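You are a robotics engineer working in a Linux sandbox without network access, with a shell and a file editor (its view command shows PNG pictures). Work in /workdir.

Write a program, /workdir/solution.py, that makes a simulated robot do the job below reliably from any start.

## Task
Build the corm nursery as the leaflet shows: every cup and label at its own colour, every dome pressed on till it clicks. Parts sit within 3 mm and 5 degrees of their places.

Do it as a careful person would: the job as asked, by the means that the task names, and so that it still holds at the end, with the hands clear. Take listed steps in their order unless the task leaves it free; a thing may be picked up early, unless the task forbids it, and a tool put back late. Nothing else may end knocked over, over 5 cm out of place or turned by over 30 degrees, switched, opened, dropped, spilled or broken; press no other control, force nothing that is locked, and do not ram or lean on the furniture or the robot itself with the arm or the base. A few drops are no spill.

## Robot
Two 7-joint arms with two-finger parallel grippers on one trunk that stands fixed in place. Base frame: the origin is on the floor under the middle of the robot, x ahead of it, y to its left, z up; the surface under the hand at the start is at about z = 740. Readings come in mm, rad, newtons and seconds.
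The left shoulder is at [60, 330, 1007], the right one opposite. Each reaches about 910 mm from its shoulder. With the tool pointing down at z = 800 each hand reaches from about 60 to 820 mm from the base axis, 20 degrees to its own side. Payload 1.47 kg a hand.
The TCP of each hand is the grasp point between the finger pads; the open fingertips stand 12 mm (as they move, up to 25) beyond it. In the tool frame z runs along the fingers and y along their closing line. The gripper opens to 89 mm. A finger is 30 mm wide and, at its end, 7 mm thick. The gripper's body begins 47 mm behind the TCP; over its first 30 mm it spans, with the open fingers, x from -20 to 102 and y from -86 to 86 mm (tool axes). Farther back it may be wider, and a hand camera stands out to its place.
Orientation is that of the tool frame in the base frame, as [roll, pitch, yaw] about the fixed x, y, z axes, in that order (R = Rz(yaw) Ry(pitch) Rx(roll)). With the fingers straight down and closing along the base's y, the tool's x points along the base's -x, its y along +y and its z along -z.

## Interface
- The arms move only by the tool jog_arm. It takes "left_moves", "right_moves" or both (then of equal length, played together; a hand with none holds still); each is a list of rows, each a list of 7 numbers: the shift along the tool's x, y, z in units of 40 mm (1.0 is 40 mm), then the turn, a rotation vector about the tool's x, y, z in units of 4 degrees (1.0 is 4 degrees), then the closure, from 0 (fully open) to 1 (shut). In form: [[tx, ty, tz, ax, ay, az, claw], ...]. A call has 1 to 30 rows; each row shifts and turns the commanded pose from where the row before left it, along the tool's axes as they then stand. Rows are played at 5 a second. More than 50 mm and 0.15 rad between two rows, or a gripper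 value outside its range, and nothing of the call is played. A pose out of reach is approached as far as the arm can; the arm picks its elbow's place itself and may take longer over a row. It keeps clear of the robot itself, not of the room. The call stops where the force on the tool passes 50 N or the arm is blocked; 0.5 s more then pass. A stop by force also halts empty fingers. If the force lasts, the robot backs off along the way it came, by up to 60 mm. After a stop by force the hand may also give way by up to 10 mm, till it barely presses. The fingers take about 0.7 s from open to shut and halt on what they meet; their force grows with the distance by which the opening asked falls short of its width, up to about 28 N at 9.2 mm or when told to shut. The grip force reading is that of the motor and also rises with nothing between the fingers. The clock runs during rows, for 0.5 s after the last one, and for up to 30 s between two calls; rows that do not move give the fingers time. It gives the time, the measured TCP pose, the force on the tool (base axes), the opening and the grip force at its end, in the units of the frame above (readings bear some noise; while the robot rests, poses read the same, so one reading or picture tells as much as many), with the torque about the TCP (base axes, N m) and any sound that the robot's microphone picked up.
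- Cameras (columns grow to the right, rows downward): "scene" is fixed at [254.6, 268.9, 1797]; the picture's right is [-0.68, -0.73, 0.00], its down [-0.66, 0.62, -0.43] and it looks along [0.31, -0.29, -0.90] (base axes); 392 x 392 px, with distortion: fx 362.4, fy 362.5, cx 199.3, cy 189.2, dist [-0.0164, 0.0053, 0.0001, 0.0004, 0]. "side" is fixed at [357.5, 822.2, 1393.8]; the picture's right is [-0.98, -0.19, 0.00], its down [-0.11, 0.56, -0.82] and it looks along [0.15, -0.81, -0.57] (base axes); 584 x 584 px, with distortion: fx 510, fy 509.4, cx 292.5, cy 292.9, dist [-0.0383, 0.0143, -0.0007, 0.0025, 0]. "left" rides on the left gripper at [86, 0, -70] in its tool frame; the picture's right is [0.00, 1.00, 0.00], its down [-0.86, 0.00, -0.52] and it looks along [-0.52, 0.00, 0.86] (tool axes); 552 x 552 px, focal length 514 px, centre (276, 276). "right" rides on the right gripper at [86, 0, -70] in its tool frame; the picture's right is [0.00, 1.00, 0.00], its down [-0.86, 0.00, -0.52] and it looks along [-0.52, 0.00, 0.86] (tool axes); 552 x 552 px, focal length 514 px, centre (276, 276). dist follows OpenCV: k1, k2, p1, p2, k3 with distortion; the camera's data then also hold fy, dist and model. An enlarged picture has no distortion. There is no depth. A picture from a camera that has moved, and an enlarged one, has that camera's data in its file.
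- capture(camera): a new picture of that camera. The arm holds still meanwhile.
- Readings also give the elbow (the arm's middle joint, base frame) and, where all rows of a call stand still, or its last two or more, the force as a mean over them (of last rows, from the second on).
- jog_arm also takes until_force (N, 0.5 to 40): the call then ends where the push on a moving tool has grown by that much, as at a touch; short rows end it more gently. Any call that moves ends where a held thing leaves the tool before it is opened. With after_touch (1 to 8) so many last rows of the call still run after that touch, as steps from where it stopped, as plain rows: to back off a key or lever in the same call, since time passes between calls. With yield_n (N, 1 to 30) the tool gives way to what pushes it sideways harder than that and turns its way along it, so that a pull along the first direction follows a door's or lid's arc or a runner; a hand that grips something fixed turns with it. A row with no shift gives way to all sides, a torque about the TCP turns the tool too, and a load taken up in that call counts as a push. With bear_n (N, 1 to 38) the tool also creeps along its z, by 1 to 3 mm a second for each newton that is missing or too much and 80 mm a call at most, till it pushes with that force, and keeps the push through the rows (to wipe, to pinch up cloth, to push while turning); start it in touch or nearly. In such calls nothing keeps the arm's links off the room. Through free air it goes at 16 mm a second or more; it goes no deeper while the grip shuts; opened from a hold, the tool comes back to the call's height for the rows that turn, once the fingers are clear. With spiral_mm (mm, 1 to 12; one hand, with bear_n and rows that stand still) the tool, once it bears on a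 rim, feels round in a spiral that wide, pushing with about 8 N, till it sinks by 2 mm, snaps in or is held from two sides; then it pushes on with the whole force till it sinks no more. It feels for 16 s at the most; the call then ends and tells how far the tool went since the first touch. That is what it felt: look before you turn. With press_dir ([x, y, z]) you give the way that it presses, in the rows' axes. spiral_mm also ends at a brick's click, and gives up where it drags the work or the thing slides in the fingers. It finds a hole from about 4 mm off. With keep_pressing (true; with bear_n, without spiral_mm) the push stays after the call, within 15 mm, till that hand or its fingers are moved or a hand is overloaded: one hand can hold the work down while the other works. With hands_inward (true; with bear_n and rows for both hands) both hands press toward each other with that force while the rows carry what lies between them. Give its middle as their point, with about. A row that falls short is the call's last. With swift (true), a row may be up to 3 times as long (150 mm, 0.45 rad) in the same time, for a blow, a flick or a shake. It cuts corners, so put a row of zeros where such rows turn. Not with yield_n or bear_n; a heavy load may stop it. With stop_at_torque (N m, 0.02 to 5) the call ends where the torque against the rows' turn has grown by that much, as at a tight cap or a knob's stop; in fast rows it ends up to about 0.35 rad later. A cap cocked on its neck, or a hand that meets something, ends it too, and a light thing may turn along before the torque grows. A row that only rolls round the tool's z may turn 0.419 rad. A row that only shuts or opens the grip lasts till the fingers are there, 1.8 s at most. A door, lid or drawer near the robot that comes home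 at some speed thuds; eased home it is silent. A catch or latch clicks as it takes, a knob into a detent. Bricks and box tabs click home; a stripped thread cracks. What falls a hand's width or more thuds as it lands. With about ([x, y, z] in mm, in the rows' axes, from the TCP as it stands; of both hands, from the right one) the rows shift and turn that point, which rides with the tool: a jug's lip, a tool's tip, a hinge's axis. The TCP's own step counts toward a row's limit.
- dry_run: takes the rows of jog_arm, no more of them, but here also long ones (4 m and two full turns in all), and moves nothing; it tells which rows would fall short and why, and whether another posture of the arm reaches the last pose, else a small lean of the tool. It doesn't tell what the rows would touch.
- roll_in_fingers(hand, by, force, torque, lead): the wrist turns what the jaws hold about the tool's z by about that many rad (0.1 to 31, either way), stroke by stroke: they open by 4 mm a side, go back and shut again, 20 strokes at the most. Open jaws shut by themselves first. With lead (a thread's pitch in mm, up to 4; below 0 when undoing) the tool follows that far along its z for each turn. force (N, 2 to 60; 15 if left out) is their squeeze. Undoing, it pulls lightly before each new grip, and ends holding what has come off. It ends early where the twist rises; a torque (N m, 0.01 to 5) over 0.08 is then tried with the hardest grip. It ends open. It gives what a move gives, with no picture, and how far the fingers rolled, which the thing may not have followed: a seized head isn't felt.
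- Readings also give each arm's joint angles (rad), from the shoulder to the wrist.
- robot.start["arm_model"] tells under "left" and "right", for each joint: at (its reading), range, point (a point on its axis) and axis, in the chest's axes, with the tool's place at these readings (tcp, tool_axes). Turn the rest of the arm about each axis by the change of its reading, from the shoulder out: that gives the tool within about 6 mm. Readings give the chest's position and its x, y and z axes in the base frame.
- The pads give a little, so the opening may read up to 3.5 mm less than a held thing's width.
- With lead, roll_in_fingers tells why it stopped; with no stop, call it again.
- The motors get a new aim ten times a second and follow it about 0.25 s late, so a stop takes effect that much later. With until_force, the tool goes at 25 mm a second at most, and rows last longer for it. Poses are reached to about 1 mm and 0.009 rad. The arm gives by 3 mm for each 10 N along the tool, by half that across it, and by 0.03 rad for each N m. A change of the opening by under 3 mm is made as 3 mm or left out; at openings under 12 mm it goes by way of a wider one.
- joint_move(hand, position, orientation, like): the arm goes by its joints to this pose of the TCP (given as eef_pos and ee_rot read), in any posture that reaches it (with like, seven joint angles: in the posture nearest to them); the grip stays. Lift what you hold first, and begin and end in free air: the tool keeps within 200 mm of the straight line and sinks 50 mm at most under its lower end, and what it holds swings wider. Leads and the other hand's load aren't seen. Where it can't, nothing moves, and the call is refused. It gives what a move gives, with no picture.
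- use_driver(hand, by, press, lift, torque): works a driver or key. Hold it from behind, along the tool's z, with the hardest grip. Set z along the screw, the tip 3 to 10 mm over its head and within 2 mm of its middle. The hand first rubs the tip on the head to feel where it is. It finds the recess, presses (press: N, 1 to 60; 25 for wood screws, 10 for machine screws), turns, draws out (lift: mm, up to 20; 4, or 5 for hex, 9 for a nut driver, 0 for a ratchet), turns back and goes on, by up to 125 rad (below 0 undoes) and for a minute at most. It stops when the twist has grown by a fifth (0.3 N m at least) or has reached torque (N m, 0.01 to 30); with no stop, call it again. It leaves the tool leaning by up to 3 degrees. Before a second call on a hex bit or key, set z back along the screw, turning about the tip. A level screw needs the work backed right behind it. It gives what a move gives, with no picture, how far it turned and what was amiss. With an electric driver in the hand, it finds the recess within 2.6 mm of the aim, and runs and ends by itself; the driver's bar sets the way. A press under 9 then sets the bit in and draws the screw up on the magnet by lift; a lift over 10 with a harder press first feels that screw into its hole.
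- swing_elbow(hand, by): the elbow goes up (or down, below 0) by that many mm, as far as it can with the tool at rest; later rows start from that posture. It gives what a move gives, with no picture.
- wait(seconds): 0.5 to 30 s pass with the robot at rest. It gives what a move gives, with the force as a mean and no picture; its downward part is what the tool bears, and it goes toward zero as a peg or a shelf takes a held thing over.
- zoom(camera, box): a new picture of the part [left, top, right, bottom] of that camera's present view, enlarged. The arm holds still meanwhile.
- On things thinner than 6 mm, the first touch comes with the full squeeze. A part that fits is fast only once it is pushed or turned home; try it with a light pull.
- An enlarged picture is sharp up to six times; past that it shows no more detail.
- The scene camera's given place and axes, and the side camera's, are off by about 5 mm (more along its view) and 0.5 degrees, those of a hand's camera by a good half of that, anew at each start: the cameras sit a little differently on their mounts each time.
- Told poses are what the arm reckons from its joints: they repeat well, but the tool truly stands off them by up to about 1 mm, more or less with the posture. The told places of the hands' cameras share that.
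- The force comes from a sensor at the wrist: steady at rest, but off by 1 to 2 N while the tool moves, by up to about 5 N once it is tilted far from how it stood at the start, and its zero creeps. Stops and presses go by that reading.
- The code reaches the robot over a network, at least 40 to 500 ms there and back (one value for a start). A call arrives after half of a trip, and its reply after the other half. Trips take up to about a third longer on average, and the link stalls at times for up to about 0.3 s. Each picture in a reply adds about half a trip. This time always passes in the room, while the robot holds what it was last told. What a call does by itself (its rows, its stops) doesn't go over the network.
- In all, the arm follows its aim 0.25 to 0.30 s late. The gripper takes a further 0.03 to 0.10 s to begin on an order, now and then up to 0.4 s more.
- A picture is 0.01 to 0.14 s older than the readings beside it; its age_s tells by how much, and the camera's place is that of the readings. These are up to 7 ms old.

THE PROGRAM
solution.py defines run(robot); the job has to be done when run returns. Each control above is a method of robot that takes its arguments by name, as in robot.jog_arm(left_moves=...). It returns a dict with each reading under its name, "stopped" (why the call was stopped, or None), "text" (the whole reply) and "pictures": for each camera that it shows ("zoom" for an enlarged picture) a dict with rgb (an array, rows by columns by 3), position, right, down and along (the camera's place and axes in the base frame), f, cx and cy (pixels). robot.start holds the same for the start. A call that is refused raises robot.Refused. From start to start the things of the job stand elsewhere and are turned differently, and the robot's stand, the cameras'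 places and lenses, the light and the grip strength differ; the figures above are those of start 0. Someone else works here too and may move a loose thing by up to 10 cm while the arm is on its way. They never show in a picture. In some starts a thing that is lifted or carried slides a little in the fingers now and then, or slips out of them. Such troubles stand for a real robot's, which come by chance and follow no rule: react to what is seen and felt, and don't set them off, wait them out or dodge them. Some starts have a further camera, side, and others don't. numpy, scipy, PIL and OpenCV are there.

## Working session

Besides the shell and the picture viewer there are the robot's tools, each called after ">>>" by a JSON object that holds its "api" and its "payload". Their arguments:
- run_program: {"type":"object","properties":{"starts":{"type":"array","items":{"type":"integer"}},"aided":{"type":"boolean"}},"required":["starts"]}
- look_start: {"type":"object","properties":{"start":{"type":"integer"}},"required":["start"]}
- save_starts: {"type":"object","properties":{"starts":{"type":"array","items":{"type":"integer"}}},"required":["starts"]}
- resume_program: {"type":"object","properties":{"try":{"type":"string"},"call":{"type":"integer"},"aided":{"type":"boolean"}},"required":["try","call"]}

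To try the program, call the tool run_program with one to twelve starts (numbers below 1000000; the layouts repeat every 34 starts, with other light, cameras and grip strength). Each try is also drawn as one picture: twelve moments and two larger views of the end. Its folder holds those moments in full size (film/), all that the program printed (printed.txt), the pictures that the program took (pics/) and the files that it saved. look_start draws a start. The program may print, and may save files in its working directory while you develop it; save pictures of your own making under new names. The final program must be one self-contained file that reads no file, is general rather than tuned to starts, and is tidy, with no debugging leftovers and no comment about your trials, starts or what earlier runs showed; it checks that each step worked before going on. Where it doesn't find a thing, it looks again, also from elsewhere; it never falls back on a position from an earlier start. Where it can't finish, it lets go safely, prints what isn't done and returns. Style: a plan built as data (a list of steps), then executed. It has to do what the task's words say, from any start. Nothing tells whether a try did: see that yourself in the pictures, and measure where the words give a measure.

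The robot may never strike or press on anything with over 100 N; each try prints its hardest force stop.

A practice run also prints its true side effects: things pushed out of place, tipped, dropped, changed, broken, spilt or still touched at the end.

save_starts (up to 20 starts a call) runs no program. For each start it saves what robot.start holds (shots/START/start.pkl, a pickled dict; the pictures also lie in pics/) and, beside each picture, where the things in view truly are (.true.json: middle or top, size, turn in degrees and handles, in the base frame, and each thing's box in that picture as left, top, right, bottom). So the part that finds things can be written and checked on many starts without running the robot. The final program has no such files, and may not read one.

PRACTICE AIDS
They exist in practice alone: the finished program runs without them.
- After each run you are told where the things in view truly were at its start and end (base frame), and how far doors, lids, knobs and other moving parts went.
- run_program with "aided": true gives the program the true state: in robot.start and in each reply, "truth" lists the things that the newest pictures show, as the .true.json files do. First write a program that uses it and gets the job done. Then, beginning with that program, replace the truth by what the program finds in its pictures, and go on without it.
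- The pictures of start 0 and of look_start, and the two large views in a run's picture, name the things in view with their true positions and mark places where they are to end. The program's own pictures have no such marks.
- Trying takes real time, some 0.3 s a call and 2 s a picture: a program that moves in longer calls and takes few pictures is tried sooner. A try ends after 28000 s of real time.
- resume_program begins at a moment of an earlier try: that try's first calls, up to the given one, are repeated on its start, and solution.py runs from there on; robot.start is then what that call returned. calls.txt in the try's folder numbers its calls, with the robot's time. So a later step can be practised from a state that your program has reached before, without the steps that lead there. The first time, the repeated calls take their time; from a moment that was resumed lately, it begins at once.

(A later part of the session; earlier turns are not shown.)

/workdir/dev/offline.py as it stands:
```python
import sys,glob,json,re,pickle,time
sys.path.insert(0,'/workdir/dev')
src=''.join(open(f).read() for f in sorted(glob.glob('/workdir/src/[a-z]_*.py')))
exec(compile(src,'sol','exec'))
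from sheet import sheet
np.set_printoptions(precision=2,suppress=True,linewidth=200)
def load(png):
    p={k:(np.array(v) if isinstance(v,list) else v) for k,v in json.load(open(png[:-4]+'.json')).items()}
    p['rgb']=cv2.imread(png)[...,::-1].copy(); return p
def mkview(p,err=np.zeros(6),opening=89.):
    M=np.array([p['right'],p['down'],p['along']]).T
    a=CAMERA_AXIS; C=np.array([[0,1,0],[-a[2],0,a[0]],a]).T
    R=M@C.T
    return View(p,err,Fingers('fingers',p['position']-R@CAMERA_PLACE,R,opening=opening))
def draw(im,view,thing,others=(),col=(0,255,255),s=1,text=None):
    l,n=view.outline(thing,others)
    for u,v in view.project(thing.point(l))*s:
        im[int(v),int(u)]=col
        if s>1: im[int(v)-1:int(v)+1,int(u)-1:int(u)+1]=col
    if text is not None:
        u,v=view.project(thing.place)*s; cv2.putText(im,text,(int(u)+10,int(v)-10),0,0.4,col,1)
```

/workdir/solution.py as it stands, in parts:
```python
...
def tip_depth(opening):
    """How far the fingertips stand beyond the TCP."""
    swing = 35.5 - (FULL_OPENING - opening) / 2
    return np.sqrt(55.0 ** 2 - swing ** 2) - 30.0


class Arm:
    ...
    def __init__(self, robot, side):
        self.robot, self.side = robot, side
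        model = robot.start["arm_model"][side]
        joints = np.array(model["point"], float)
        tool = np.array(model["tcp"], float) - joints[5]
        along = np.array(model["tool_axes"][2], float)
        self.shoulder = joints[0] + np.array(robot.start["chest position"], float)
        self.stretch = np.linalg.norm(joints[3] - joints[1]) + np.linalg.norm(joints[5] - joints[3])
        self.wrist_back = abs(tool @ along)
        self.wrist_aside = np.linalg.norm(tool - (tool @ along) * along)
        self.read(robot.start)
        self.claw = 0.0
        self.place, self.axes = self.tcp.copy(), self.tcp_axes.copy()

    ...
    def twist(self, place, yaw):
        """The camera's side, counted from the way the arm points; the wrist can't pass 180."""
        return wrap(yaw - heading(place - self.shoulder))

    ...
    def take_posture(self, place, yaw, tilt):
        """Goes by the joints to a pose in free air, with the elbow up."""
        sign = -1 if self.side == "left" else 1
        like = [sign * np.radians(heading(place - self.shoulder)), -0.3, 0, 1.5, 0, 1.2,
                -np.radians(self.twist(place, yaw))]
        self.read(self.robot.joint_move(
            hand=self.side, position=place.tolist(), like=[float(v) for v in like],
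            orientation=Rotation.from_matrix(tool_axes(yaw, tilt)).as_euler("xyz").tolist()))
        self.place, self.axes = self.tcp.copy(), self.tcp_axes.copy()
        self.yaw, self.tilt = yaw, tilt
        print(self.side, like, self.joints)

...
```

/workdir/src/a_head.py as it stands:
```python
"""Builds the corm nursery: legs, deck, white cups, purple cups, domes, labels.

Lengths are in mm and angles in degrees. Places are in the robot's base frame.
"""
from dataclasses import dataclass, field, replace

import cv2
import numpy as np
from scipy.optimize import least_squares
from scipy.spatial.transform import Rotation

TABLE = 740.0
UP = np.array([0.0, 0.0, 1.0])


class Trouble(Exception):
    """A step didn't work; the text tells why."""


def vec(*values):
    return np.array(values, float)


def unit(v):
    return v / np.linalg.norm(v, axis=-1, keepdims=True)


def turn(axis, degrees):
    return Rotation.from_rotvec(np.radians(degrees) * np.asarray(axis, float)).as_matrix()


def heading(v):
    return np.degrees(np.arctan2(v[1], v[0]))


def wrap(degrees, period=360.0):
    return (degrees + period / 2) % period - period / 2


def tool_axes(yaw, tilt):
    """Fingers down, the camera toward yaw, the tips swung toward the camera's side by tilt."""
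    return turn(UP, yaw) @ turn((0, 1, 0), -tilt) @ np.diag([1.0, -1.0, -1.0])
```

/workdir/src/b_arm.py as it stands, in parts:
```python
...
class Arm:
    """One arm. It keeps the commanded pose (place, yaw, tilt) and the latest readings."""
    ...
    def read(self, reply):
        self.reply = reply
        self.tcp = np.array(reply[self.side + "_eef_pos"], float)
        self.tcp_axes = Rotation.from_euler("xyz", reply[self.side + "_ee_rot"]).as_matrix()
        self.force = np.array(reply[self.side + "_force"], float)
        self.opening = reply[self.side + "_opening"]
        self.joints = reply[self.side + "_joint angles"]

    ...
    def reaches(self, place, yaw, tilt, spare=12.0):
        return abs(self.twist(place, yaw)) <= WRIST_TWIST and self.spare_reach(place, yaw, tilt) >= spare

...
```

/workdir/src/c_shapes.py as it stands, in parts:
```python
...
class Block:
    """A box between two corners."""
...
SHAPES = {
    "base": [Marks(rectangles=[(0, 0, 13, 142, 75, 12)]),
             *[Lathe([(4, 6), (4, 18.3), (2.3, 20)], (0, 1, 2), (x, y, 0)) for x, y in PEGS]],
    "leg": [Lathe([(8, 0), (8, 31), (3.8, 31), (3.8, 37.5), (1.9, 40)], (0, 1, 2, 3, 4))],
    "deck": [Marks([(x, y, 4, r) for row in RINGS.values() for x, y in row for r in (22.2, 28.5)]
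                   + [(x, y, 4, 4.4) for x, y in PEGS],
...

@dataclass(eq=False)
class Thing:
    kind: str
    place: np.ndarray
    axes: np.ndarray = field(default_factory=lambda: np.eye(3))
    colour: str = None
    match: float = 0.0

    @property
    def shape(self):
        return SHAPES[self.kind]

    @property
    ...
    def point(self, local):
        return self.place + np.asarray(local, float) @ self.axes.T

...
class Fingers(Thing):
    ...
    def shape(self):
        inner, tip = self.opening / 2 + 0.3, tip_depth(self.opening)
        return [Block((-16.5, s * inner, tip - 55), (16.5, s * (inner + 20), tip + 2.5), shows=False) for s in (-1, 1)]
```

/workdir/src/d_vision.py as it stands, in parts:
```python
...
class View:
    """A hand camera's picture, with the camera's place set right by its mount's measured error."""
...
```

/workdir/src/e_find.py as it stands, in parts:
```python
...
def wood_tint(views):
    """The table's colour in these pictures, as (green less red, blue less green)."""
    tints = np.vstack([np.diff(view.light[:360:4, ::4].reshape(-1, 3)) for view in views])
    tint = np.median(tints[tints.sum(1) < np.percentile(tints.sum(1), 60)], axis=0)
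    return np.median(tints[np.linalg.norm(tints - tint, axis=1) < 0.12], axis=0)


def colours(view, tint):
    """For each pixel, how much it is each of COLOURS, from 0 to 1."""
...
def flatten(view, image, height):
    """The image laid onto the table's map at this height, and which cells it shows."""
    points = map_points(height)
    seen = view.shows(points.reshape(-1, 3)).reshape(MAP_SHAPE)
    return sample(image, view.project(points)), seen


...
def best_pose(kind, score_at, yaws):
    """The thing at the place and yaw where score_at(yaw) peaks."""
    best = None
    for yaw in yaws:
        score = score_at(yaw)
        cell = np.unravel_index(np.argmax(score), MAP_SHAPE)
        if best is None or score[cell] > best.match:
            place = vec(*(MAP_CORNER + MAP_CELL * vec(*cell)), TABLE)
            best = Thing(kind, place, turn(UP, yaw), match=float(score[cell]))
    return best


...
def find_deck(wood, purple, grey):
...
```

View /workdir/start0/pics/000_scene.png

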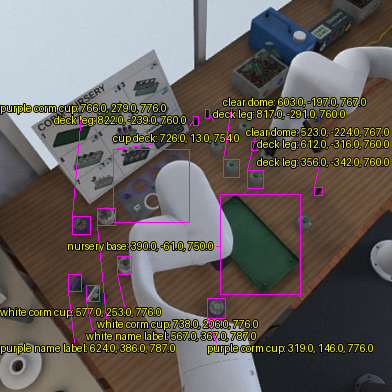

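View /workdir/tmp/a.png

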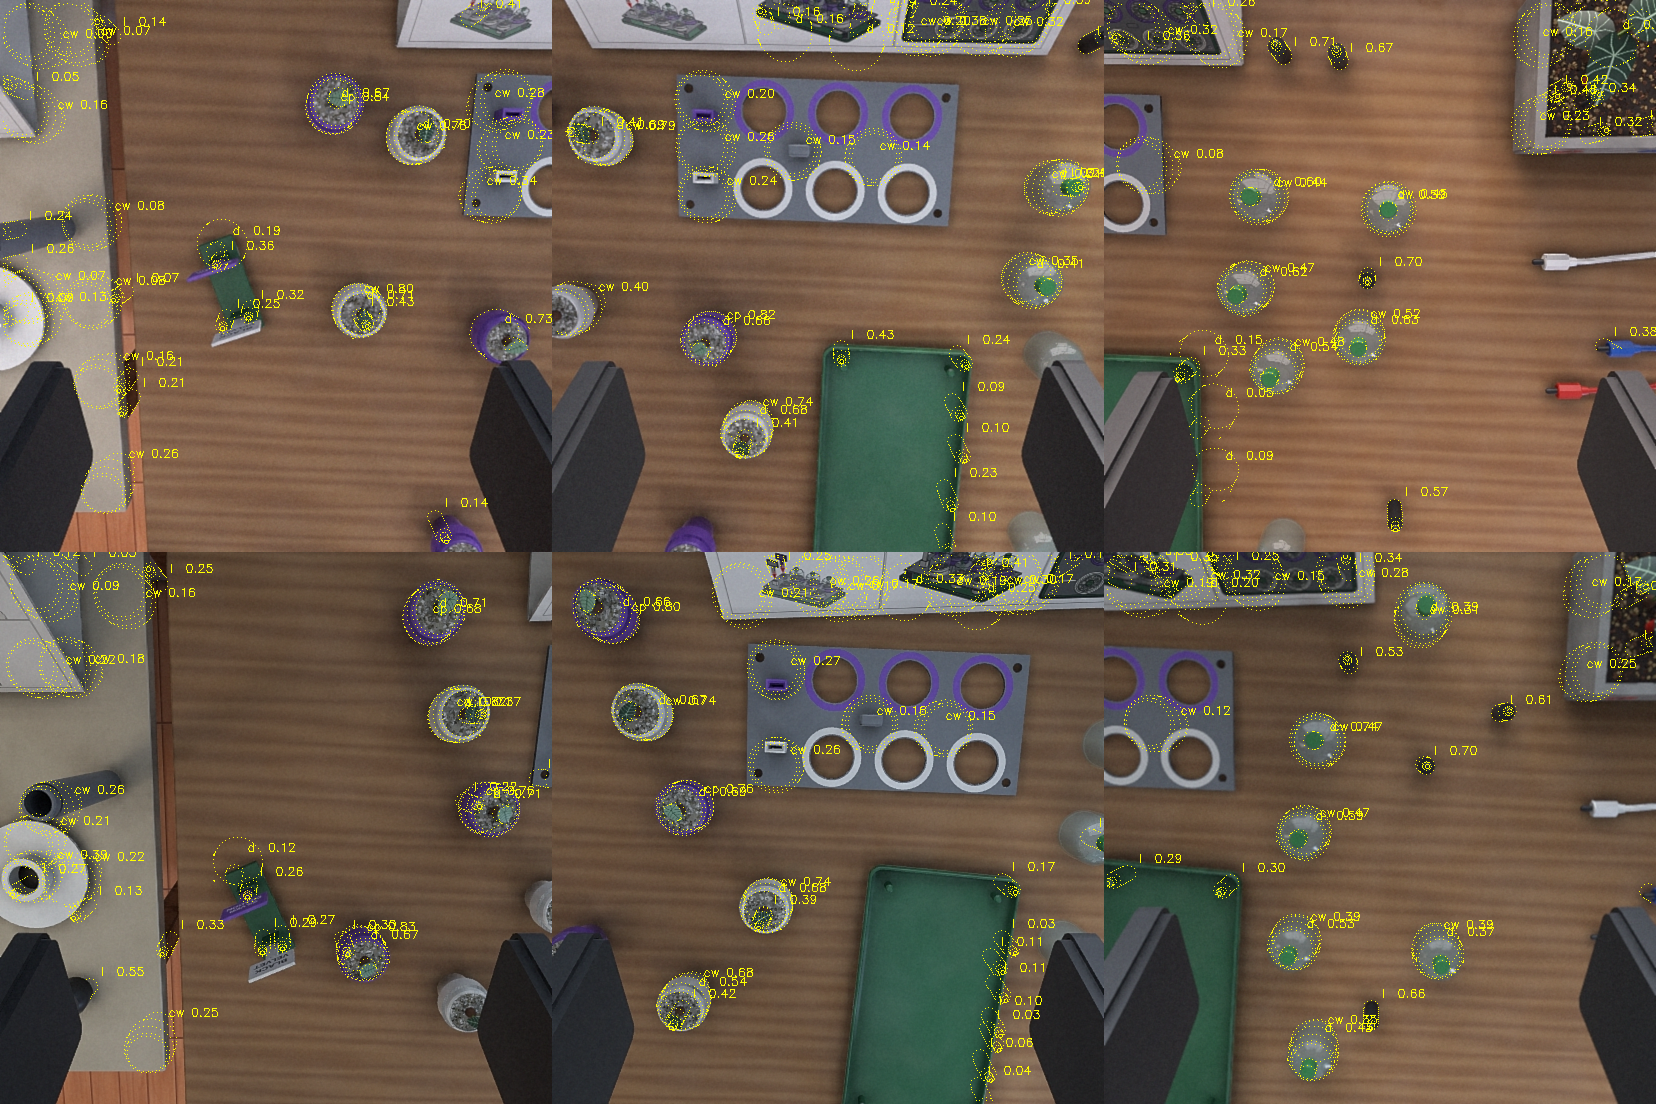

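```bash
cd /workdir; cat dev/lib0.py dev/sheet.py; ls runs; ls shots/0 shots/0/pics; python3 -c "
import json
d=json.load(open('shots/0/pics/000_scene.true.json'))
print(type(d), len(d))
for t in (d if isinstance(d,list) else d['things']): print(t)
"
```

```text
import numpy as np, cv2, pickle, time
from scipy.spatial.transform import Rotation as Rot
np.set_printoptions(precision=2,suppress=True,linewidth=200)
R0=Rot.from_euler('xyz',[np.pi,0,np.pi])
def ori(yaw=0,tilt=0): return Rot.from_euler('z',yaw,degrees=True)*Rot.from_euler('y',-tilt,degrees=True)*R0
def proj(p,X):
    d=np.array(X,float)-p['position']; z=d@p['along']
    return np.array([p['cx']+p['f']*(d@p['right'])/z,p['cy']+p['f']*(d@p['down'])/z]),z
class Arm:
    def __init__(s,robot,h):
        s.r=robot; s.h=h; s.claw=0; s.upd(robot.start)
    def upd(s,r):
        s.last=r; s.p=np.array(r[s.h+'_eef_pos']); s.R=Rot.from_euler('xyz',r[s.h+'_ee_rot']); s.F=np.array(r[s.h+'_force']); s.open=r[s.h+'_opening']; s.q=np.array(r[s.h+'_joint angles']); return r
    def show(s,m=''):
        r=s.last; e=(s.R*R0.inv()).as_euler('xyz',degrees=True)
        extra=[l for l in r['text'].split('\n') if not l.startswith(('left_','right_','chest','t:','left joints allow','right joints allow'))]
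        print(m,'t',r['t'],s.p,e,'F',s.F,'T',r[s.h+'_torque'],'op',s.open,r[s.h+'_finger_force'],r['stopped'],extra)
    def jog(s,rows,**k): return s.upd(s.r.jog_arm(**{s.h+'_moves':[[float(v) for v in r] for r in rows]},**k))
    def rows(s,p,R=None,step=35,astep=7,n=None):
        R=s.R if R is None else R
        d=np.array(p)-s.p; w=(s.R.inv()*R).as_rotvec()
        n=n or max(1,int(np.ceil(max(np.linalg.norm(d)/step,np.degrees(np.linalg.norm(w))/astep))))
        return [list((s.R*Rot.from_rotvec(w*i/n)).inv().apply(d/n)/40)+list(np.degrees(w)/n/4)+[s.claw] for i in range(n)]
    def go(s,p,R=None,step=35,hold=0,**k): return s.jog(s.rows(p,R,step)+[[0]*6+[s.claw]]*hold,**k)
    def grip(s,w): s.claw=float(np.clip(1-w/89,0,1)); return s.jog([[0]*6+[s.claw]])
    def jm(s,p,R,**k): return s.upd(s.r.joint_move(hand=s.h,position=[float(v) for v in p],orientation=list(R.as_euler('xyz')),**k))
    def cap(s): return s.r.capture(camera=s.h)['pictures'][s.h]
    def look(s,X,tilt,dist,yaw=0):
        R=ori(yaw,tilt); along=R.apply([-0.52,0,0.86]); along/=np.linalg.norm(along)
        s.jm(np.array(X)-along*dist-R.apply([86,0,-70]),R); return s.cap()
    def zoom(s,p,X,half):
        uv,z=proj(p,X); h=min(half*p['f']/z,275); uv=np.clip(uv,h+0.1,551.9-h)
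        return s.r.zoom(camera=s.h,box=[float(uv[0]-h),float(uv[1]-h),float(uv[0]+h),float(uv[1]+h)])['pictures']['zoom']
def save(n,p):
    cv2.imwrite(n+'.png',p['rgb'][...,::-1]); pickle.dump(p,open(n+'.pkl','wb'))
class CArm(Arm):
    """tracks the commanded pose"""
    def __init__(s,robot,h):
        super().__init__(robot,h); s.c=s.p.copy(); s.Rc=s.R
        s.claw=float(np.clip(1-s.open/89,0,1))
    def sync(s): s.c=s.p.copy(); s.Rc=s.R
    def jm(s,p,R,**k):
        r=super().jm(p,R,**k); s.sync(); return r
    def go(s,p,R=None,step=35,hold=0,**k):
        R=s.Rc if R is None else R; p=np.array(p,float)
        d=p-s.c; w=(s.Rc.inv()*R).as_rotvec()
        n=max(1,int(np.ceil(max(np.linalg.norm(d)/step,np.degrees(np.linalg.norm(w))/7))))
        rows=[list((s.Rc*Rot.from_rotvec(w*i/n)).inv().apply(d/n)/40)+list(np.degrees(w)/n/4)+[s.claw] for i in range(n)]
        r=s.jog(rows+[[0]*6+[s.claw]]*hold,**k); s.c=p; s.Rc=R
        if r['stopped'] or 'bear_n' in k: s.c=s.p.copy()
        return r
    def by(s,d,**k): return s.go(s.c+np.array(d,float),**k)
import cv2, numpy as np, sys
def sheet(files, out, cols, size=None, labels=None):
    ims=[]
    for i,f in enumerate(files):
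        im=cv2.imread(f) if isinstance(f,str) else f
        if im is None: im=np.zeros((100,100,3),np.uint8)
        if size: im=cv2.resize(im,(size,size) if np.isscalar(size) else size,interpolation=cv2.INTER_AREA if im.shape[0]>(size if np.isscalar(size) else size[1]) else cv2.INTER_CUBIC)
        im=im.copy()
        if labels: cv2.putText(im,str(labels[i]),(4,16),0,0.5,(0,255,255),1)
        ims.append(im)
    while len(ims)%cols: ims.append(np.zeros_like(ims[0]))
    cv2.imwrite(out,np.vstack([np.hstack(ims[i:i+cols]) for i in range(0,len(ims),cols)]))
003_start8
004_start8
005_start8
006_start8
007_start8
008_start8
009_start8
010_start34
010_start36
shots/0:
pics
start.pkl

shots/0/pics:
000_left.json
000_left.png
000_left.true.json
000_right.json
000_right.png
000_right.true.json
000_scene.json
000_scene.png
000_scene.true.json
000_side.json
000_side.png
000_side.true.json
<class 'dict'> 2
{'name': 'nursery base', 'centre': [390.0, -61.0, 750.0], 'size': [284.0, 150.0, 20.0], 'yaw': -3.0, 'tilt': 0, 'foot_top_z': [740.0, 760.0], 'box': [220, 194, 300, 294]}
{'name': 'deck leg', 'centre': [612.0, -316.0, 760.0], 'size': [16.0, 16.0, 40.0], 'yaw': 52.0, 'tilt': 0, 'foot_top_z': [740.0, 780.0], 'box': [251, 141, 257, 150]}
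{'name': 'deck leg', 'centre': [356.0, -342.0, 760.0], 'size': [16.0, 16.0, 40.0], 'yaw': -97.0, 'tilt': 0, 'foot_top_z': [740.0, 780.0], 'box': [314, 187, 322, 195]}
{'name': 'deck leg', 'centre': [817.0, -291.0, 760.0], 'size': [16.0, 16.0, 40.0], 'yaw': -166.0, 'tilt': 0, 'foot_top_z': [740.0, 780.0], 'box': [205, 109, 209, 118]}
{'name': 'deck leg', 'centre': [822.0, -239.0, 760.0], 'size': [16.0, 16.0, 40.0], 'yaw': 107.0, 'tilt': 0, 'foot_top_z': [740.0, 780.0], 'box': [193, 116, 198, 125]}
{'name': 'cup deck', 'centre': [726.0, 13.0, 754.0], 'size': [264.0, 132.0, 28.0], 'yaw': -92.0, 'tilt': 0, 'foot_top_z': [740.0, 768.0], 'handles': [[726.0, 28.0, 758.0]], 'box': [113, 149, 189, 222]}
{'name': 'white corm cup', 'centre': [454.0, 83.0, 776.0], 'size': [50.0, 50.0, 72.0], 'yaw': 91.0, 'tilt': 0, 'foot_top_z': [740.0, 812.0]}
{'name': 'white corm cup', 'centre': [577.0, 253.0, 776.0], 'size': [50.0, 50.0, 72.0], 'yaw': 0.0, 'tilt': 0, 'foot_top_z': [740.0, 812.0], 'box': [117, 256, 131, 274]}
{'name': 'white corm cup', 'centre': [738.0, 206.0, 776.0], 'size': [50.0, 50.0, 72.0], 'yaw': 178.0, 'tilt': 0, 'foot_top_z': [740.0, 812.0], 'box': [97, 208, 115, 225]}
{'name': 'white name label', 'centre': [567.0, 367.0, 787.0], 'size': [44.0, 3.0, 78.0], 'yaw': -72.0, 'tilt': 0, 'foot_top_z': [748.0, 826.0], 'box': [86, 285, 99, 301]}
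{'name': 'purple corm cup', 'centre': [319.0, 146.0, 776.0], 'size': [50.0, 50.0, 72.0], 'yaw': -56.0, 'tilt': 0, 'foot_top_z': [740.0, 812.0], 'box': [207, 298, 225, 318]}
{'name': 'purple corm cup', 'centre': [550.0, 117.0, 776.0], 'size': [50.0, 50.0, 72.0], 'yaw': 125.0, 'tilt': 0, 'foot_top_z': [740.0, 812.0]}
{'name': 'purple corm cup', 'centre': [766.0, 279.0, 776.0], 'size': [50.0, 50.0, 72.0], 'yaw': 82.0, 'tilt': 0, 'foot_top_z': [740.0, 812.0], 'box': [72, 216, 90, 234]}
{'name': 'purple name label', 'centre': [624.0, 386.0, 787.0], 'size': [44.0, 3.0, 78.0], 'yaw': -72.0, 'tilt': 0, 'foot_top_z': [748.0, 826.0], 'box': [68, 274, 81, 291]}
{'name': 'clear dome', 'centre': [523.0, -224.0, 767.0], 'size': [50.0, 50.0, 55.0], 'yaw': -16.0, 'tilt': 0, 'foot_top_z': [740.0, 795.0], 'box': [247, 170, 263, 188]}
{'name': 'clear dome', 'centre': [603.0, -197.0, 767.0], 'size': [50.0, 50.0, 55.0], 'yaw': 91.0, 'tilt': 0, 'foot_top_z': [740.0, 795.0], 'box': [223, 159, 239, 177]}
```

```bash
cd /workdir; cat > dev/reach.py <<'EOF'
exec(open('/workdir/dev/offline.py').read())
class R: pass
def truth(n):
    T={}
    out=[]
    for f in glob.glob(f'shots/{n}/pics/*.true.json'):
        for t in json.load(open(f))['things']:
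            T[(t['name'],tuple(t['centre']))]=t
    return list(T.values())
def mintilt(a,p):
    h=heading(p-a.shoulder)
    for t in range(0,61,2):
        if a.reaches(p,h,t): return t
    return 99
for n in range(34):
    r=R(); r.start=pickle.load(open(f'shots/{n}/start.pkl','rb'))
    A={h:Arm(r,h) for h in('left','right')}
    T=truth(n); b=[t for t in T if t['name']=='nursery base'][0]
    B=Thing('base',vec(*b['centre'][:2],740),turn(UP,b['yaw']))
    pegs=[mintilt(A['right'],B.point((x,y,45))) for x,y in PEGS]
    rings=[B.point((x,y,115)) for x in(-90,90) for y in(-36,36)]
    def m(name,h,z): return max([mintilt(A[h],vec(*t['centre'][:2],z)) for t in T if name in t['name']])
    print(n,A['left'].shoulder,b['centre'][:2],b['yaw'],'pegsR',pegs,'ringsR',max(mintilt(A['right'],p) for p in rings),'ringsL',max(mintilt(A['left'],p-UP*45) for p in rings),'legs',m('leg','right',780),'cups',m('corm cup','left',795),'deck',m('cup deck','left',775),m('cup deck','right',775),'lab',m('label','left',830))
EOF
python3 dev/reach.py
```

```text
0 [  60.   330.1 1007.1] [390.0, -61.0] -3.0 pegsR [0, 0, 0, 0] ringsR 0 ringsL 0 legs 14 cups 0 deck 6 10 lab 0
1 [  60.   329.9 1007. ] [514.0, 64.0] 164.0 pegsR [2, 0, 0, 0] ringsR 0 ringsL 0 legs 6 cups 18 deck 14 26 lab 0
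2 [  60.   329.9 1007. ] [426.0, -103.0] 174.0 pegsR [0, 0, 0, 0] ringsR 0 ringsL 0 legs 0 cups 12 deck 12 0 lab 0
3 [  60.1  330.1 1007.1] [425.0, -10.0] 86.0 pegsR [0, 0, 0, 0] ringsR 0 ringsL 0 legs 0 cups 0 deck 6 4 lab 0
4 [  60.   330.  1007.1] [520.0, -10.0] -89.0 pegsR [0, 0, 0, 0] ringsR 0 ringsL 0 legs 0 cups 0 deck 4 0 lab 0
5 [  59.9  330.  1007. ] [594.0, -54.0] -87.0 pegsR [0, 0, 0, 0] ringsR 0 ringsL 8 legs 20 cups 12 deck 24 12 lab 0
6 [  60.2  329.9 1006.8] [603.0, 106.0] -90.0 pegsR [8, 28, 0, 0] ringsR 18 ringsL 0 legs 0 cups 8 deck 10 34 lab 0
7 [  60.   330.1 1007.1] [602.0, 3.0] -89.0 pegsR [0, 10, 0, 0] ringsR 4 ringsL 2 legs 10 cups 0 deck 18 18 lab 0
8 [  60.   330.1 1007.1] [550.0, 0.0] -90.0 pegsR [0, 0, 0, 0] ringsR 0 ringsL 0 legs 4 cups 0 deck 8 8 lab 0
9 [  59.9  329.8 1006.9] [441.0, -21.0] 162.0 pegsR [0, 0, 0, 0] ringsR 0 ringsL 0 legs 0 cups 2 deck 0 0 lab 0
10 [  59.9  330.  1007.2] [470.0, -42.0] 180.0 pegsR [0, 0, 0, 0] ringsR 0 ringsL 0 legs 0 cups 4 deck 26 14 lab 0
11 [  59.9  330.1 1007. ] [433.0, -64.0] 178.0 pegsR [0, 0, 0, 0] ringsR 0 ringsL 0 legs 0 cups 16 deck 8 8 lab 0
12 [  60.1  330.  1006.8] [556.0, -16.0] -90.0 pegsR [0, 0, 0, 0] ringsR 0 ringsL 0 legs 20 cups 4 deck 8 8 lab 0
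13 [  60.   330.1 1006.9] [537.0, -111.0] -92.0 pegsR [0, 0, 0, 0] ringsR 0 ringsL 8 legs 0 cups 0 deck 20 0 lab 0
14 [  60.1  330.3 1006.9] [469.0, 44.0] -152.0 pegsR [0, 0, 0, 0] ringsR 0 ringsL 0 legs 10 cups 0 deck 2 14 lab 0
15 [  60.   330.1 1007. ] [544.0, -88.0] -95.0 pegsR [0, 0, 0, 0] ringsR 0 ringsL 4 legs 6 cups 4 deck 20 0 lab 0
16 [  60.   330.1 1006.8] [448.0, 86.0] 58.0 pegsR [0, 0, 0, 0] ringsR 0 ringsL 0 legs 22 cups 0 deck 0 14 lab 0
17 [  60.   330.  1006.9] [542.0, 93.0] -93.0 pegsR [0, 14, 0, 0] ringsR 6 ringsL 0 legs 12 cups 0 deck 0 18 lab 0
18 [  59.9  330.3 1007.1] [403.0, 4.0] -170.0 pegsR [0, 0, 0, 0] ringsR 0 ringsL 0 legs 0 cups 0 deck 0 8 lab 0
19 [  60.1  330.2 1006.9] [451.0, 111.0] 179.0 pegsR [0, 0, 0, 0] ringsR 0 ringsL 0 legs 0 cups 0 deck 2 14 lab 0
20 [  60.   330.1 1007. ] [534.0, -6.0] -94.0 pegsR [0, 0, 0, 0] ringsR 0 ringsL 0 legs 0 cups 8 deck 6 10 lab 0
21 [  60.2  330.  1007. ] [552.0, 6.0] -91.0 pegsR [0, 2, 0, 0] ringsR 0 ringsL 0 legs 0 cups 0 deck 8 8 lab 0
22 [  59.9  330.  1006.8] [550.0, 0.0] -90.0 pegsR [0, 0, 0, 0] ringsR 0 ringsL 0 legs 0 cups 0 deck 8 8 lab 0
23 [  60.1  330.1 1007.1] [536.0, -5.0] -81.0 pegsR [0, 0, 0, 0] ringsR 0 ringsL 0 legs 6 cups 8 deck 8 8 lab 0
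24 [  59.9  329.9 1007. ] [477.0, 135.0] 179.0 pegsR [10, 0, 0, 0] ringsR 2 ringsL 0 legs 12 cups 18 deck 0 20 lab 0
25 [  60.1  330.  1007. ] [551.0, -4.0] -92.0 pegsR [0, 0, 0, 0] ringsR 0 ringsL 0 legs 28 cups 0 deck 8 8 lab 0
26 [  59.9  329.9 1007. ] [481.0, 25.0] -160.0 pegsR [0, 0, 0, 0] ringsR 0 ringsL 0 legs 28 cups 14 deck 8 8 lab 0
27 [  59.9  330.1 1006.9] [515.0, -121.0] -27.0 pegsR [0, 0, 0, 0] ringsR 0 ringsL 8 legs 12 cups 8 deck 36 12 lab 0
28 [  60.1  329.9 1006.9] [386.0, 87.0] 161.0 pegsR [0, 0, 0, 0] ringsR 0 ringsL 0 legs 0 cups 0 deck 0 12 lab 0
29 [  60.   330.  1006.9] [484.0, 85.0] -17.0 pegsR [0, 0, 0, 0] ringsR 0 ringsL 0 legs 0 cups 4 deck 8 28 lab 0
30 [  60.2  330.1 1007. ] [522.0, -3.0] -89.0 pegsR [0, 0, 0, 0] ringsR 0 ringsL 0 legs 0 cups 0 deck 6 4 lab 0
31 [  60.   330.1 1007.1] [461.0, 113.0] 95.0 pegsR [0, 0, 4, 0] ringsR 0 ringsL 0 legs 6 cups 0 deck 0 20 lab 0
32 [  60.   329.8 1007. ] [563.0, -111.0] -89.0 pegsR [0, 0, 0, 0] ringsR 0 ringsL 12 legs 0 cups 0 deck 20 0 lab 0
33 [  60.1  329.8 1006.8] [551.0, -46.0] -90.0 pegsR [0, 0, 0, 0] ringsR 0 ringsL 0 legs 0 cups 2 deck 12 2 lab 0
```

```bash
cd /workdir; cat >> src/a_head.py <<'EOF'


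@dataclass(eq=False)
class Pose:
    place: np.ndarray
    axes: np.ndarray = field(default_factory=lambda: np.eye(3))

    @property
    def yaw(self):
        return heading(self.axes[:, 0])

    @property
    def lean(self):
        return np.degrees(np.arccos(np.clip(self.axes[2, 2], -1, 1)))

    def point(self, local):
        return self.place + np.asarray(local, float) @ self.axes.T

    def local(self, points):
        return (points - self.place) @ self.axes

    def moved(self, shift):
        return replace(self, place=self.place + shift)

    def carry(self, other):
        """Other, given in this pose's frame, in the outer frame."""
        return replace(other, place=self.point(other.place), axes=self.axes @ other.axes)

    def relate(self, other):
        """Other, given in the outer frame, in this pose's frame."""
        return replace(other, place=self.local(other.place), axes=self.axes.T @ other.axes)

    def inverse(self):
        return Pose(-self.place @ self.axes, self.axes.T)
EOF
cat > src/b_arm.py <<'EOF'


# ---------------------------------------------------------------- the arms

FULL_OPENING = 89.0
CAMERA_PLACE = vec(86, 0, -70)
CAMERA_AXIS = unit(vec(-0.52, 0, 0.86))
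ROW_SHIFT, ROW_TURN, MAX_ROWS = 32.0, 7.5, 28
WRIST_TWIST = 150.0


def tip_depth(opening):
    """How far the fingertips stand beyond the TCP."""
    swing = 35.5 - (FULL_OPENING - opening) / 2
    return np.sqrt(55.0 ** 2 - swing ** 2) - 30.0


def aimed_at(point, distance, yaw, tilt):
    """The tool's pose from which its camera has the point in the middle of the picture."""
    axes = tool_axes(yaw, tilt)
    return Pose(point - axes @ (CAMERA_PLACE + distance * CAMERA_AXIS), axes)


class Arm:
    """One arm: aim is its commanded pose, tool the measured one, held its load in the tool's frame."""

    def __init__(self, robot, side):
        self.robot, self.side, self.sign = robot, side, 1 if side == "left" else -1
        model = robot.start["arm_model"][side]
        joints = np.array(model["point"], float)
        hand = np.array(model["tcp"], float) - joints[5]
        along = np.array(model["tool_axes"][2], float)
        self.shoulder = joints[0] + np.array(robot.start["chest position"], float)
        self.stretch = np.linalg.norm(joints[3] - joints[1]) + np.linalg.norm(joints[5] - joints[3])
        self.wrist_back = abs(hand @ along)
        self.wrist_aside = np.linalg.norm(hand - (hand @ along) * along)
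        self.rest = Pose(vec(250, self.sign * 520, 1100), tool_axes(self.sign * 45, 0))
        self.read(robot.start)
        self.aim, self.claw, self.held, self.mount_error = self.tool, 0.0, None, np.zeros(6)

    def read(self, reply):
        self.reply = reply
        self.tool = Pose(np.array(reply[self.side + "_eef_pos"], float),
                         Rotation.from_euler("xyz", reply[self.side + "_ee_rot"]).as_matrix())
        self.opening = reply[self.side + "_opening"]

    @property
    def load(self):
        """The held thing, where it is now."""
        return self.tool.carry(self.held)

    def bearing(self, place):
        return heading(place - self.shoulder)

    def twist(self, pose):
        """The camera's side, counted from the way the arm points; the wrist can't pass 180."""
        return wrap(pose.yaw - self.bearing(pose.place))

    def spare_reach(self, pose):
        along = pose.axes[:, 2]
        flange = pose.place - self.wrist_back * along - self.shoulder
        outward = unit(flange * (1, 1, 0))
        wrist = flange - self.wrist_aside * unit(outward - (outward @ along) * along)
        span = np.linalg.norm(wrist)
        return min(self.stretch - span, span - 190.0, np.linalg.norm(wrist[:2]) - 90.0)

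    def reaches(self, pose, spare=12.0):
        return abs(self.twist(pose)) <= WRIST_TWIST and self.spare_reach(pose) >= spare

    def within_reach(self, pose):
        """The pose, drawn toward the shoulder as far as need be."""
        outward = (pose.place - self.shoulder) * (1, 1, 0)
        for _ in range(60):
            if self.spare_reach(pose) >= 8.0 or np.linalg.norm(outward) < 450:
                break
            pose = pose.moved(-4.0 * unit(outward))
        return pose

    def path(self, start, goal, step=ROW_SHIFT):
        """Poses a row apart up to goal; the wrist turns the way in which it is free."""
        spin = self.twist(goal) - self.twist(start) + wrap(self.bearing(goal.place) - self.bearing(start.place))
        swing = Rotation.from_matrix(start.axes.T @ turn(UP, -spin) @ goal.axes).as_rotvec()
        angle = abs(spin) + np.degrees(np.linalg.norm(swing))
        count = int(np.ceil(max(np.linalg.norm(goal.place - start.place) / step, angle / ROW_TURN, 1)))
        poses = [Pose(start.place + share * (goal.place - start.place),
                      turn(UP, share * spin) @ start.axes @ Rotation.from_rotvec(share * swing).as_matrix())
                 for share in np.arange(1, count + 1) / count]
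        return [self.within_reach(pose) for pose in poses] if step == ROW_SHIFT else poses

    def jog(self, poses, **options):
        """Plays the poses as rows of one call; tells whether the call was stopped."""
        rows = []
        for before, pose in zip([self.aim, *poses], poses):
            step = before.relate(pose)
            swing = np.degrees(Rotation.from_matrix(step.axes).as_rotvec())
            rows.append([*(step.place / 40.0).tolist(), *(swing / 4.0).tolist(), self.claw])
        self.read(self.robot.jog_arm(**{self.side + "_moves": rows}, **options))
        stopped = bool(self.reply["stopped"])
        self.aim = replace(poses[-1], place=self.tool.place) if stopped or "bear_n" in options else poses[-1]
        return stopped

    def move(self, *goals):
        """Goes through free air by way of the goals and comes to rest at the last."""
        poses = [self.aim]
        for goal in goals:
            poses += self.path(poses[-1], goal)
        poses = poses[1:] + poses[-1:] * 2
        for part in np.array_split(np.arange(len(poses)), np.ceil(len(poses) / MAX_ROWS)):
            if self.jog([poses[i] for i in part]):
                self.aim = self.tool
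                raise Trouble(f"the {self.side} arm was stopped: {self.reply['stopped']}")
        miss = self.aim.relate(self.tool)
        if np.linalg.norm(miss.place) > 8.0 or np.degrees(Rotation.from_matrix(miss.axes).magnitude()) > 3.0:
            self.aim = self.tool
            raise Trouble(f"the {self.side} arm fell short")
        self.aim = self.aim.moved(0.4 * (self.tool.place - self.aim.place))

    def take_posture(self, pose):
        """Goes by the joints to a pose in free air, with the elbow up."""
        like = [-self.sign * np.radians(self.bearing(pose.place)), -0.3, 0, 1.5, 0, 1.2, -np.radians(self.twist(pose))]
        self.read(self.robot.joint_move(
            hand=self.side, position=pose.place.tolist(), like=[float(v) for v in like],
            orientation=Rotation.from_matrix(pose.axes).as_euler("xyz").tolist()))
        self.aim = self.tool

    def lower(self, distance, step, force):
        """Goes straight down, step by step; tells whether it met something on the way."""
        poses = self.path(self.aim, self.aim.moved(-UP * distance), step)
        return any(self.jog(poses[i:i + MAX_ROWS], until_force=force) for i in range(0, len(poses), MAX_ROWS))

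    def press(self, force, rows, **options):
        self.jog([self.aim] * rows, bear_n=force, press_dir=(-UP @ self.aim.axes).tolist(), **options)

    def set_opening(self, opening):
        self.claw = float(np.clip(1 - opening / FULL_OPENING, 0, 1))
        self.jog([self.aim] * 3)

    def look(self):
        picture = self.robot.capture(camera=self.side)["pictures"][self.side]
        return View(picture, self.mount_error, Fingers(self.tool.place, self.tool.axes, opening=self.opening))
EOF
python3 - <<'EOF'
import re
p='/workdir/src/c_shapes.py'; s=open(p).read()
a=s.index('@dataclass(eq=False)\nclass Thing'); b=s.index('@dataclass(eq=False)\nclass Fingers')
s=s[:a]+'''@dataclass(eq=False)
class Thing(Pose):
    kind: str = None
    colour: str = None
    match: float = 0.0

    @property
    def shape(self):
        return SHAPES[self.kind]


'''+s[b:]
s=s.replace("Block((-16.5, s * inner, tip - 55), (16.5, s * (inner + 20), tip + 2.5), shows=False)","Block((-17, s * inner, tip - 55), (17, s * (inner + 20), tip + 3), shows=False)").replace("self.opening / 2 + 0.3","self.opening / 2 - 1.0")
open(p,'w').write(s)
p='/workdir/src/e_find.py'; s=open(p).read()
s=s.replace('Thing(kind, place, turn(UP, yaw), match','Thing(place, turn(UP, yaw), kind, match')
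s=re.sub(r'Thing\("(\w+)", vec\(\*at, TABLE\)',r'Thing(vec(*at, TABLE), kind="\1"',s)
open(p,'w').write(s)
p='/workdir/dev/offline.py'; s=open(p).read()
s=s.replace("Fingers('fingers',p['position']-R@CAMERA_PLACE,R,opening=opening)","Fingers(p['position']-R@CAMERA_PLACE,R,opening=opening)")
open(p,'w').write(s)
EOF
cat > dev/t2.py <<'EOF'
exec(open('/workdir/dev/offline.py').read())
class R: pass
r=R(); r.start=pickle.load(open(f'shots/0/start.pkl','rb'))
a=Arm(r,'left'); print(a.stretch,a.wrist_back,a.wrist_aside)
for x,y,z,t in((480,330,1250,21),(700,330,1250,21),(700,0,1250,21),(720,0,1250,30),(720,330,1250,30),(740,0,1250,30),(720,60,1270,30)):
    ax=tool_axes(0,t); p=Pose(vec(x,y,z)-ax@CAMERA_PLACE,ax); print(x,y,z,t,a.spare_reach(p))
for D in ((780,-107),(730,0),(686,107)):
  for dy in(-70,-35,0,35,70):
    print(D,dy,[round(a.spare_reach(aimed_at(vec(*D,744),300,a.bearing(vec(*D,744))+dy,t))) for t in(20,30,40,50,60)])
EOF
python3 dev/t2.py; grep -h "left \[\|right \[" runs/010_start34/printed.txt | head
```

```text
648.892470149762 246.79468 75.99272724433838
480 330 1250 21 115.40923109079179
700 330 1250 21 98.0727592075466
700 0 1250 21 16.328907647338383
720 0 1250 30 30.22713988340638
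720 330 1250 30 114.79178717830348
740 0 1250 30 15.94527726467436
720 60 1270 30 45.78297582370942
(780, -107) -70 [-110, -91, -78, -70, -69]
(780, -107) -35 [-69, -11, 41, 84, 117]
(780, -107) 0 [-53, 20, 87, 143, 182]
(780, -107) 35 [-69, -11, 41, 84, 117]
(780, -107) 70 [-110, -91, -78, -70, -69]
(730, 0) -70 [-18, 0, 12, 18, 17]
(730, 0) -35 [24, 82, 133, 176, 208]
(730, 0) 0 [40, 113, 181, 221, 182]
(730, 0) 35 [24, 82, 133, 176, 208]
(730, 0) 70 [-18, 0, 12, 18, 17]
(686, 107) -70 [61, 78, 89, 93, 89]
(686, 107) -35 [103, 161, 212, 204, 174]
(686, 107) 0 [120, 194, 196, 138, 100]
(686, 107) 35 [103, 161, 212, 204, 174]
(686, 107) 70 [61, 78, 89, 93, 89]
left [np.float64(-0.27379648762681763), -0.3, 0, 1.5, 0, 1.2, np.float64(0.09926356242738459)] [0.503, -0.906, -0.457, 2.299, -0.473, 1.356, 0.347]
right [np.float64(-0.27437551871148536), -0.3, 0, 1.5, 0, 1.2, np.float64(-0.09984259351205235)] [0.506, -0.908, -0.459, 2.299, -0.473, 1.36, 0.346]
```

```bash
cd /workdir; python3 - <<'EOF'
p='/workdir/src/b_arm.py'; s=open(p).read()
s=s.replace("""        like = [-self.sign * np.radians(self.bearing(pose.place)), -0.3, 0, 1.5, 0, 1.2, -np.radians(self.twist(pose))]
""","""        bearing, twist = -self.sign * np.radians([self.bearing(pose.place), self.twist(pose)])
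        like = [bearing, -0.3, 0, 1.5, 0, 1.2, twist]
""")
open(p,'w').write(s)
EOF
cat > dev/t_survey.py <<'EOF'

import pickle
np.set_printoptions(precision=2,suppress=True,linewidth=200)
SPOTS=((470,330,21),(720,330,30),(710,50,30),(470,50,21))
def run(robot):
    arms=[Arm(robot,h) for h in('left','right')]
    for a in arms: a.take_posture(a.rest); print(a.reply[a.side+'_joint angles'])
    V={}
    tot=np.zeros(MAP_SHAPE+(4,),np.float32); cnt=np.zeros(MAP_SHAPE,np.float32)
    for a in arms:
        V[a.side]=[]
        for x,y,t in SPOTS:
            ax=tool_axes(0,t); a.move(Pose(vec(x,a.sign*y,1250)-ax@CAMERA_PLACE,ax)); V[a.side].append(a.look())
        a.move(a.rest)
        tint=wood_tint(V[a.side])
        for v in V[a.side]:
            f,s=flatten(v,colours(v,tint),TABLE+6); tot+=f*s[...,None]; cnt+=s
    m=tot/np.maximum(cnt,1)[...,None]; w,g,p,gr=np.moveaxis(m,-1,0).copy()
    deck=find_deck(w,p,gr); print(deck.place,deck.yaw,deck.match)
    for a in arms:
        poses=[]
        for dy,t in((-50,40),(0,20),(50,40),(0,55)):
            while not a.reaches(aimed_at(deck.place,290,a.bearing(deck.place)+dy,t)): t+=2; dy*=0.97
            a.move(aimed_at(deck.place,290,a.bearing(deck.place)+dy,t)); a.look(); print(dy,t,a.tool.place-a.aim.place,a.reply[a.side+'_joint angles'])
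        a.move(a.rest)
EOF
cat src/[a-z]_*.py dev/t_survey.py > solution.py
```

```text
(no output)
```

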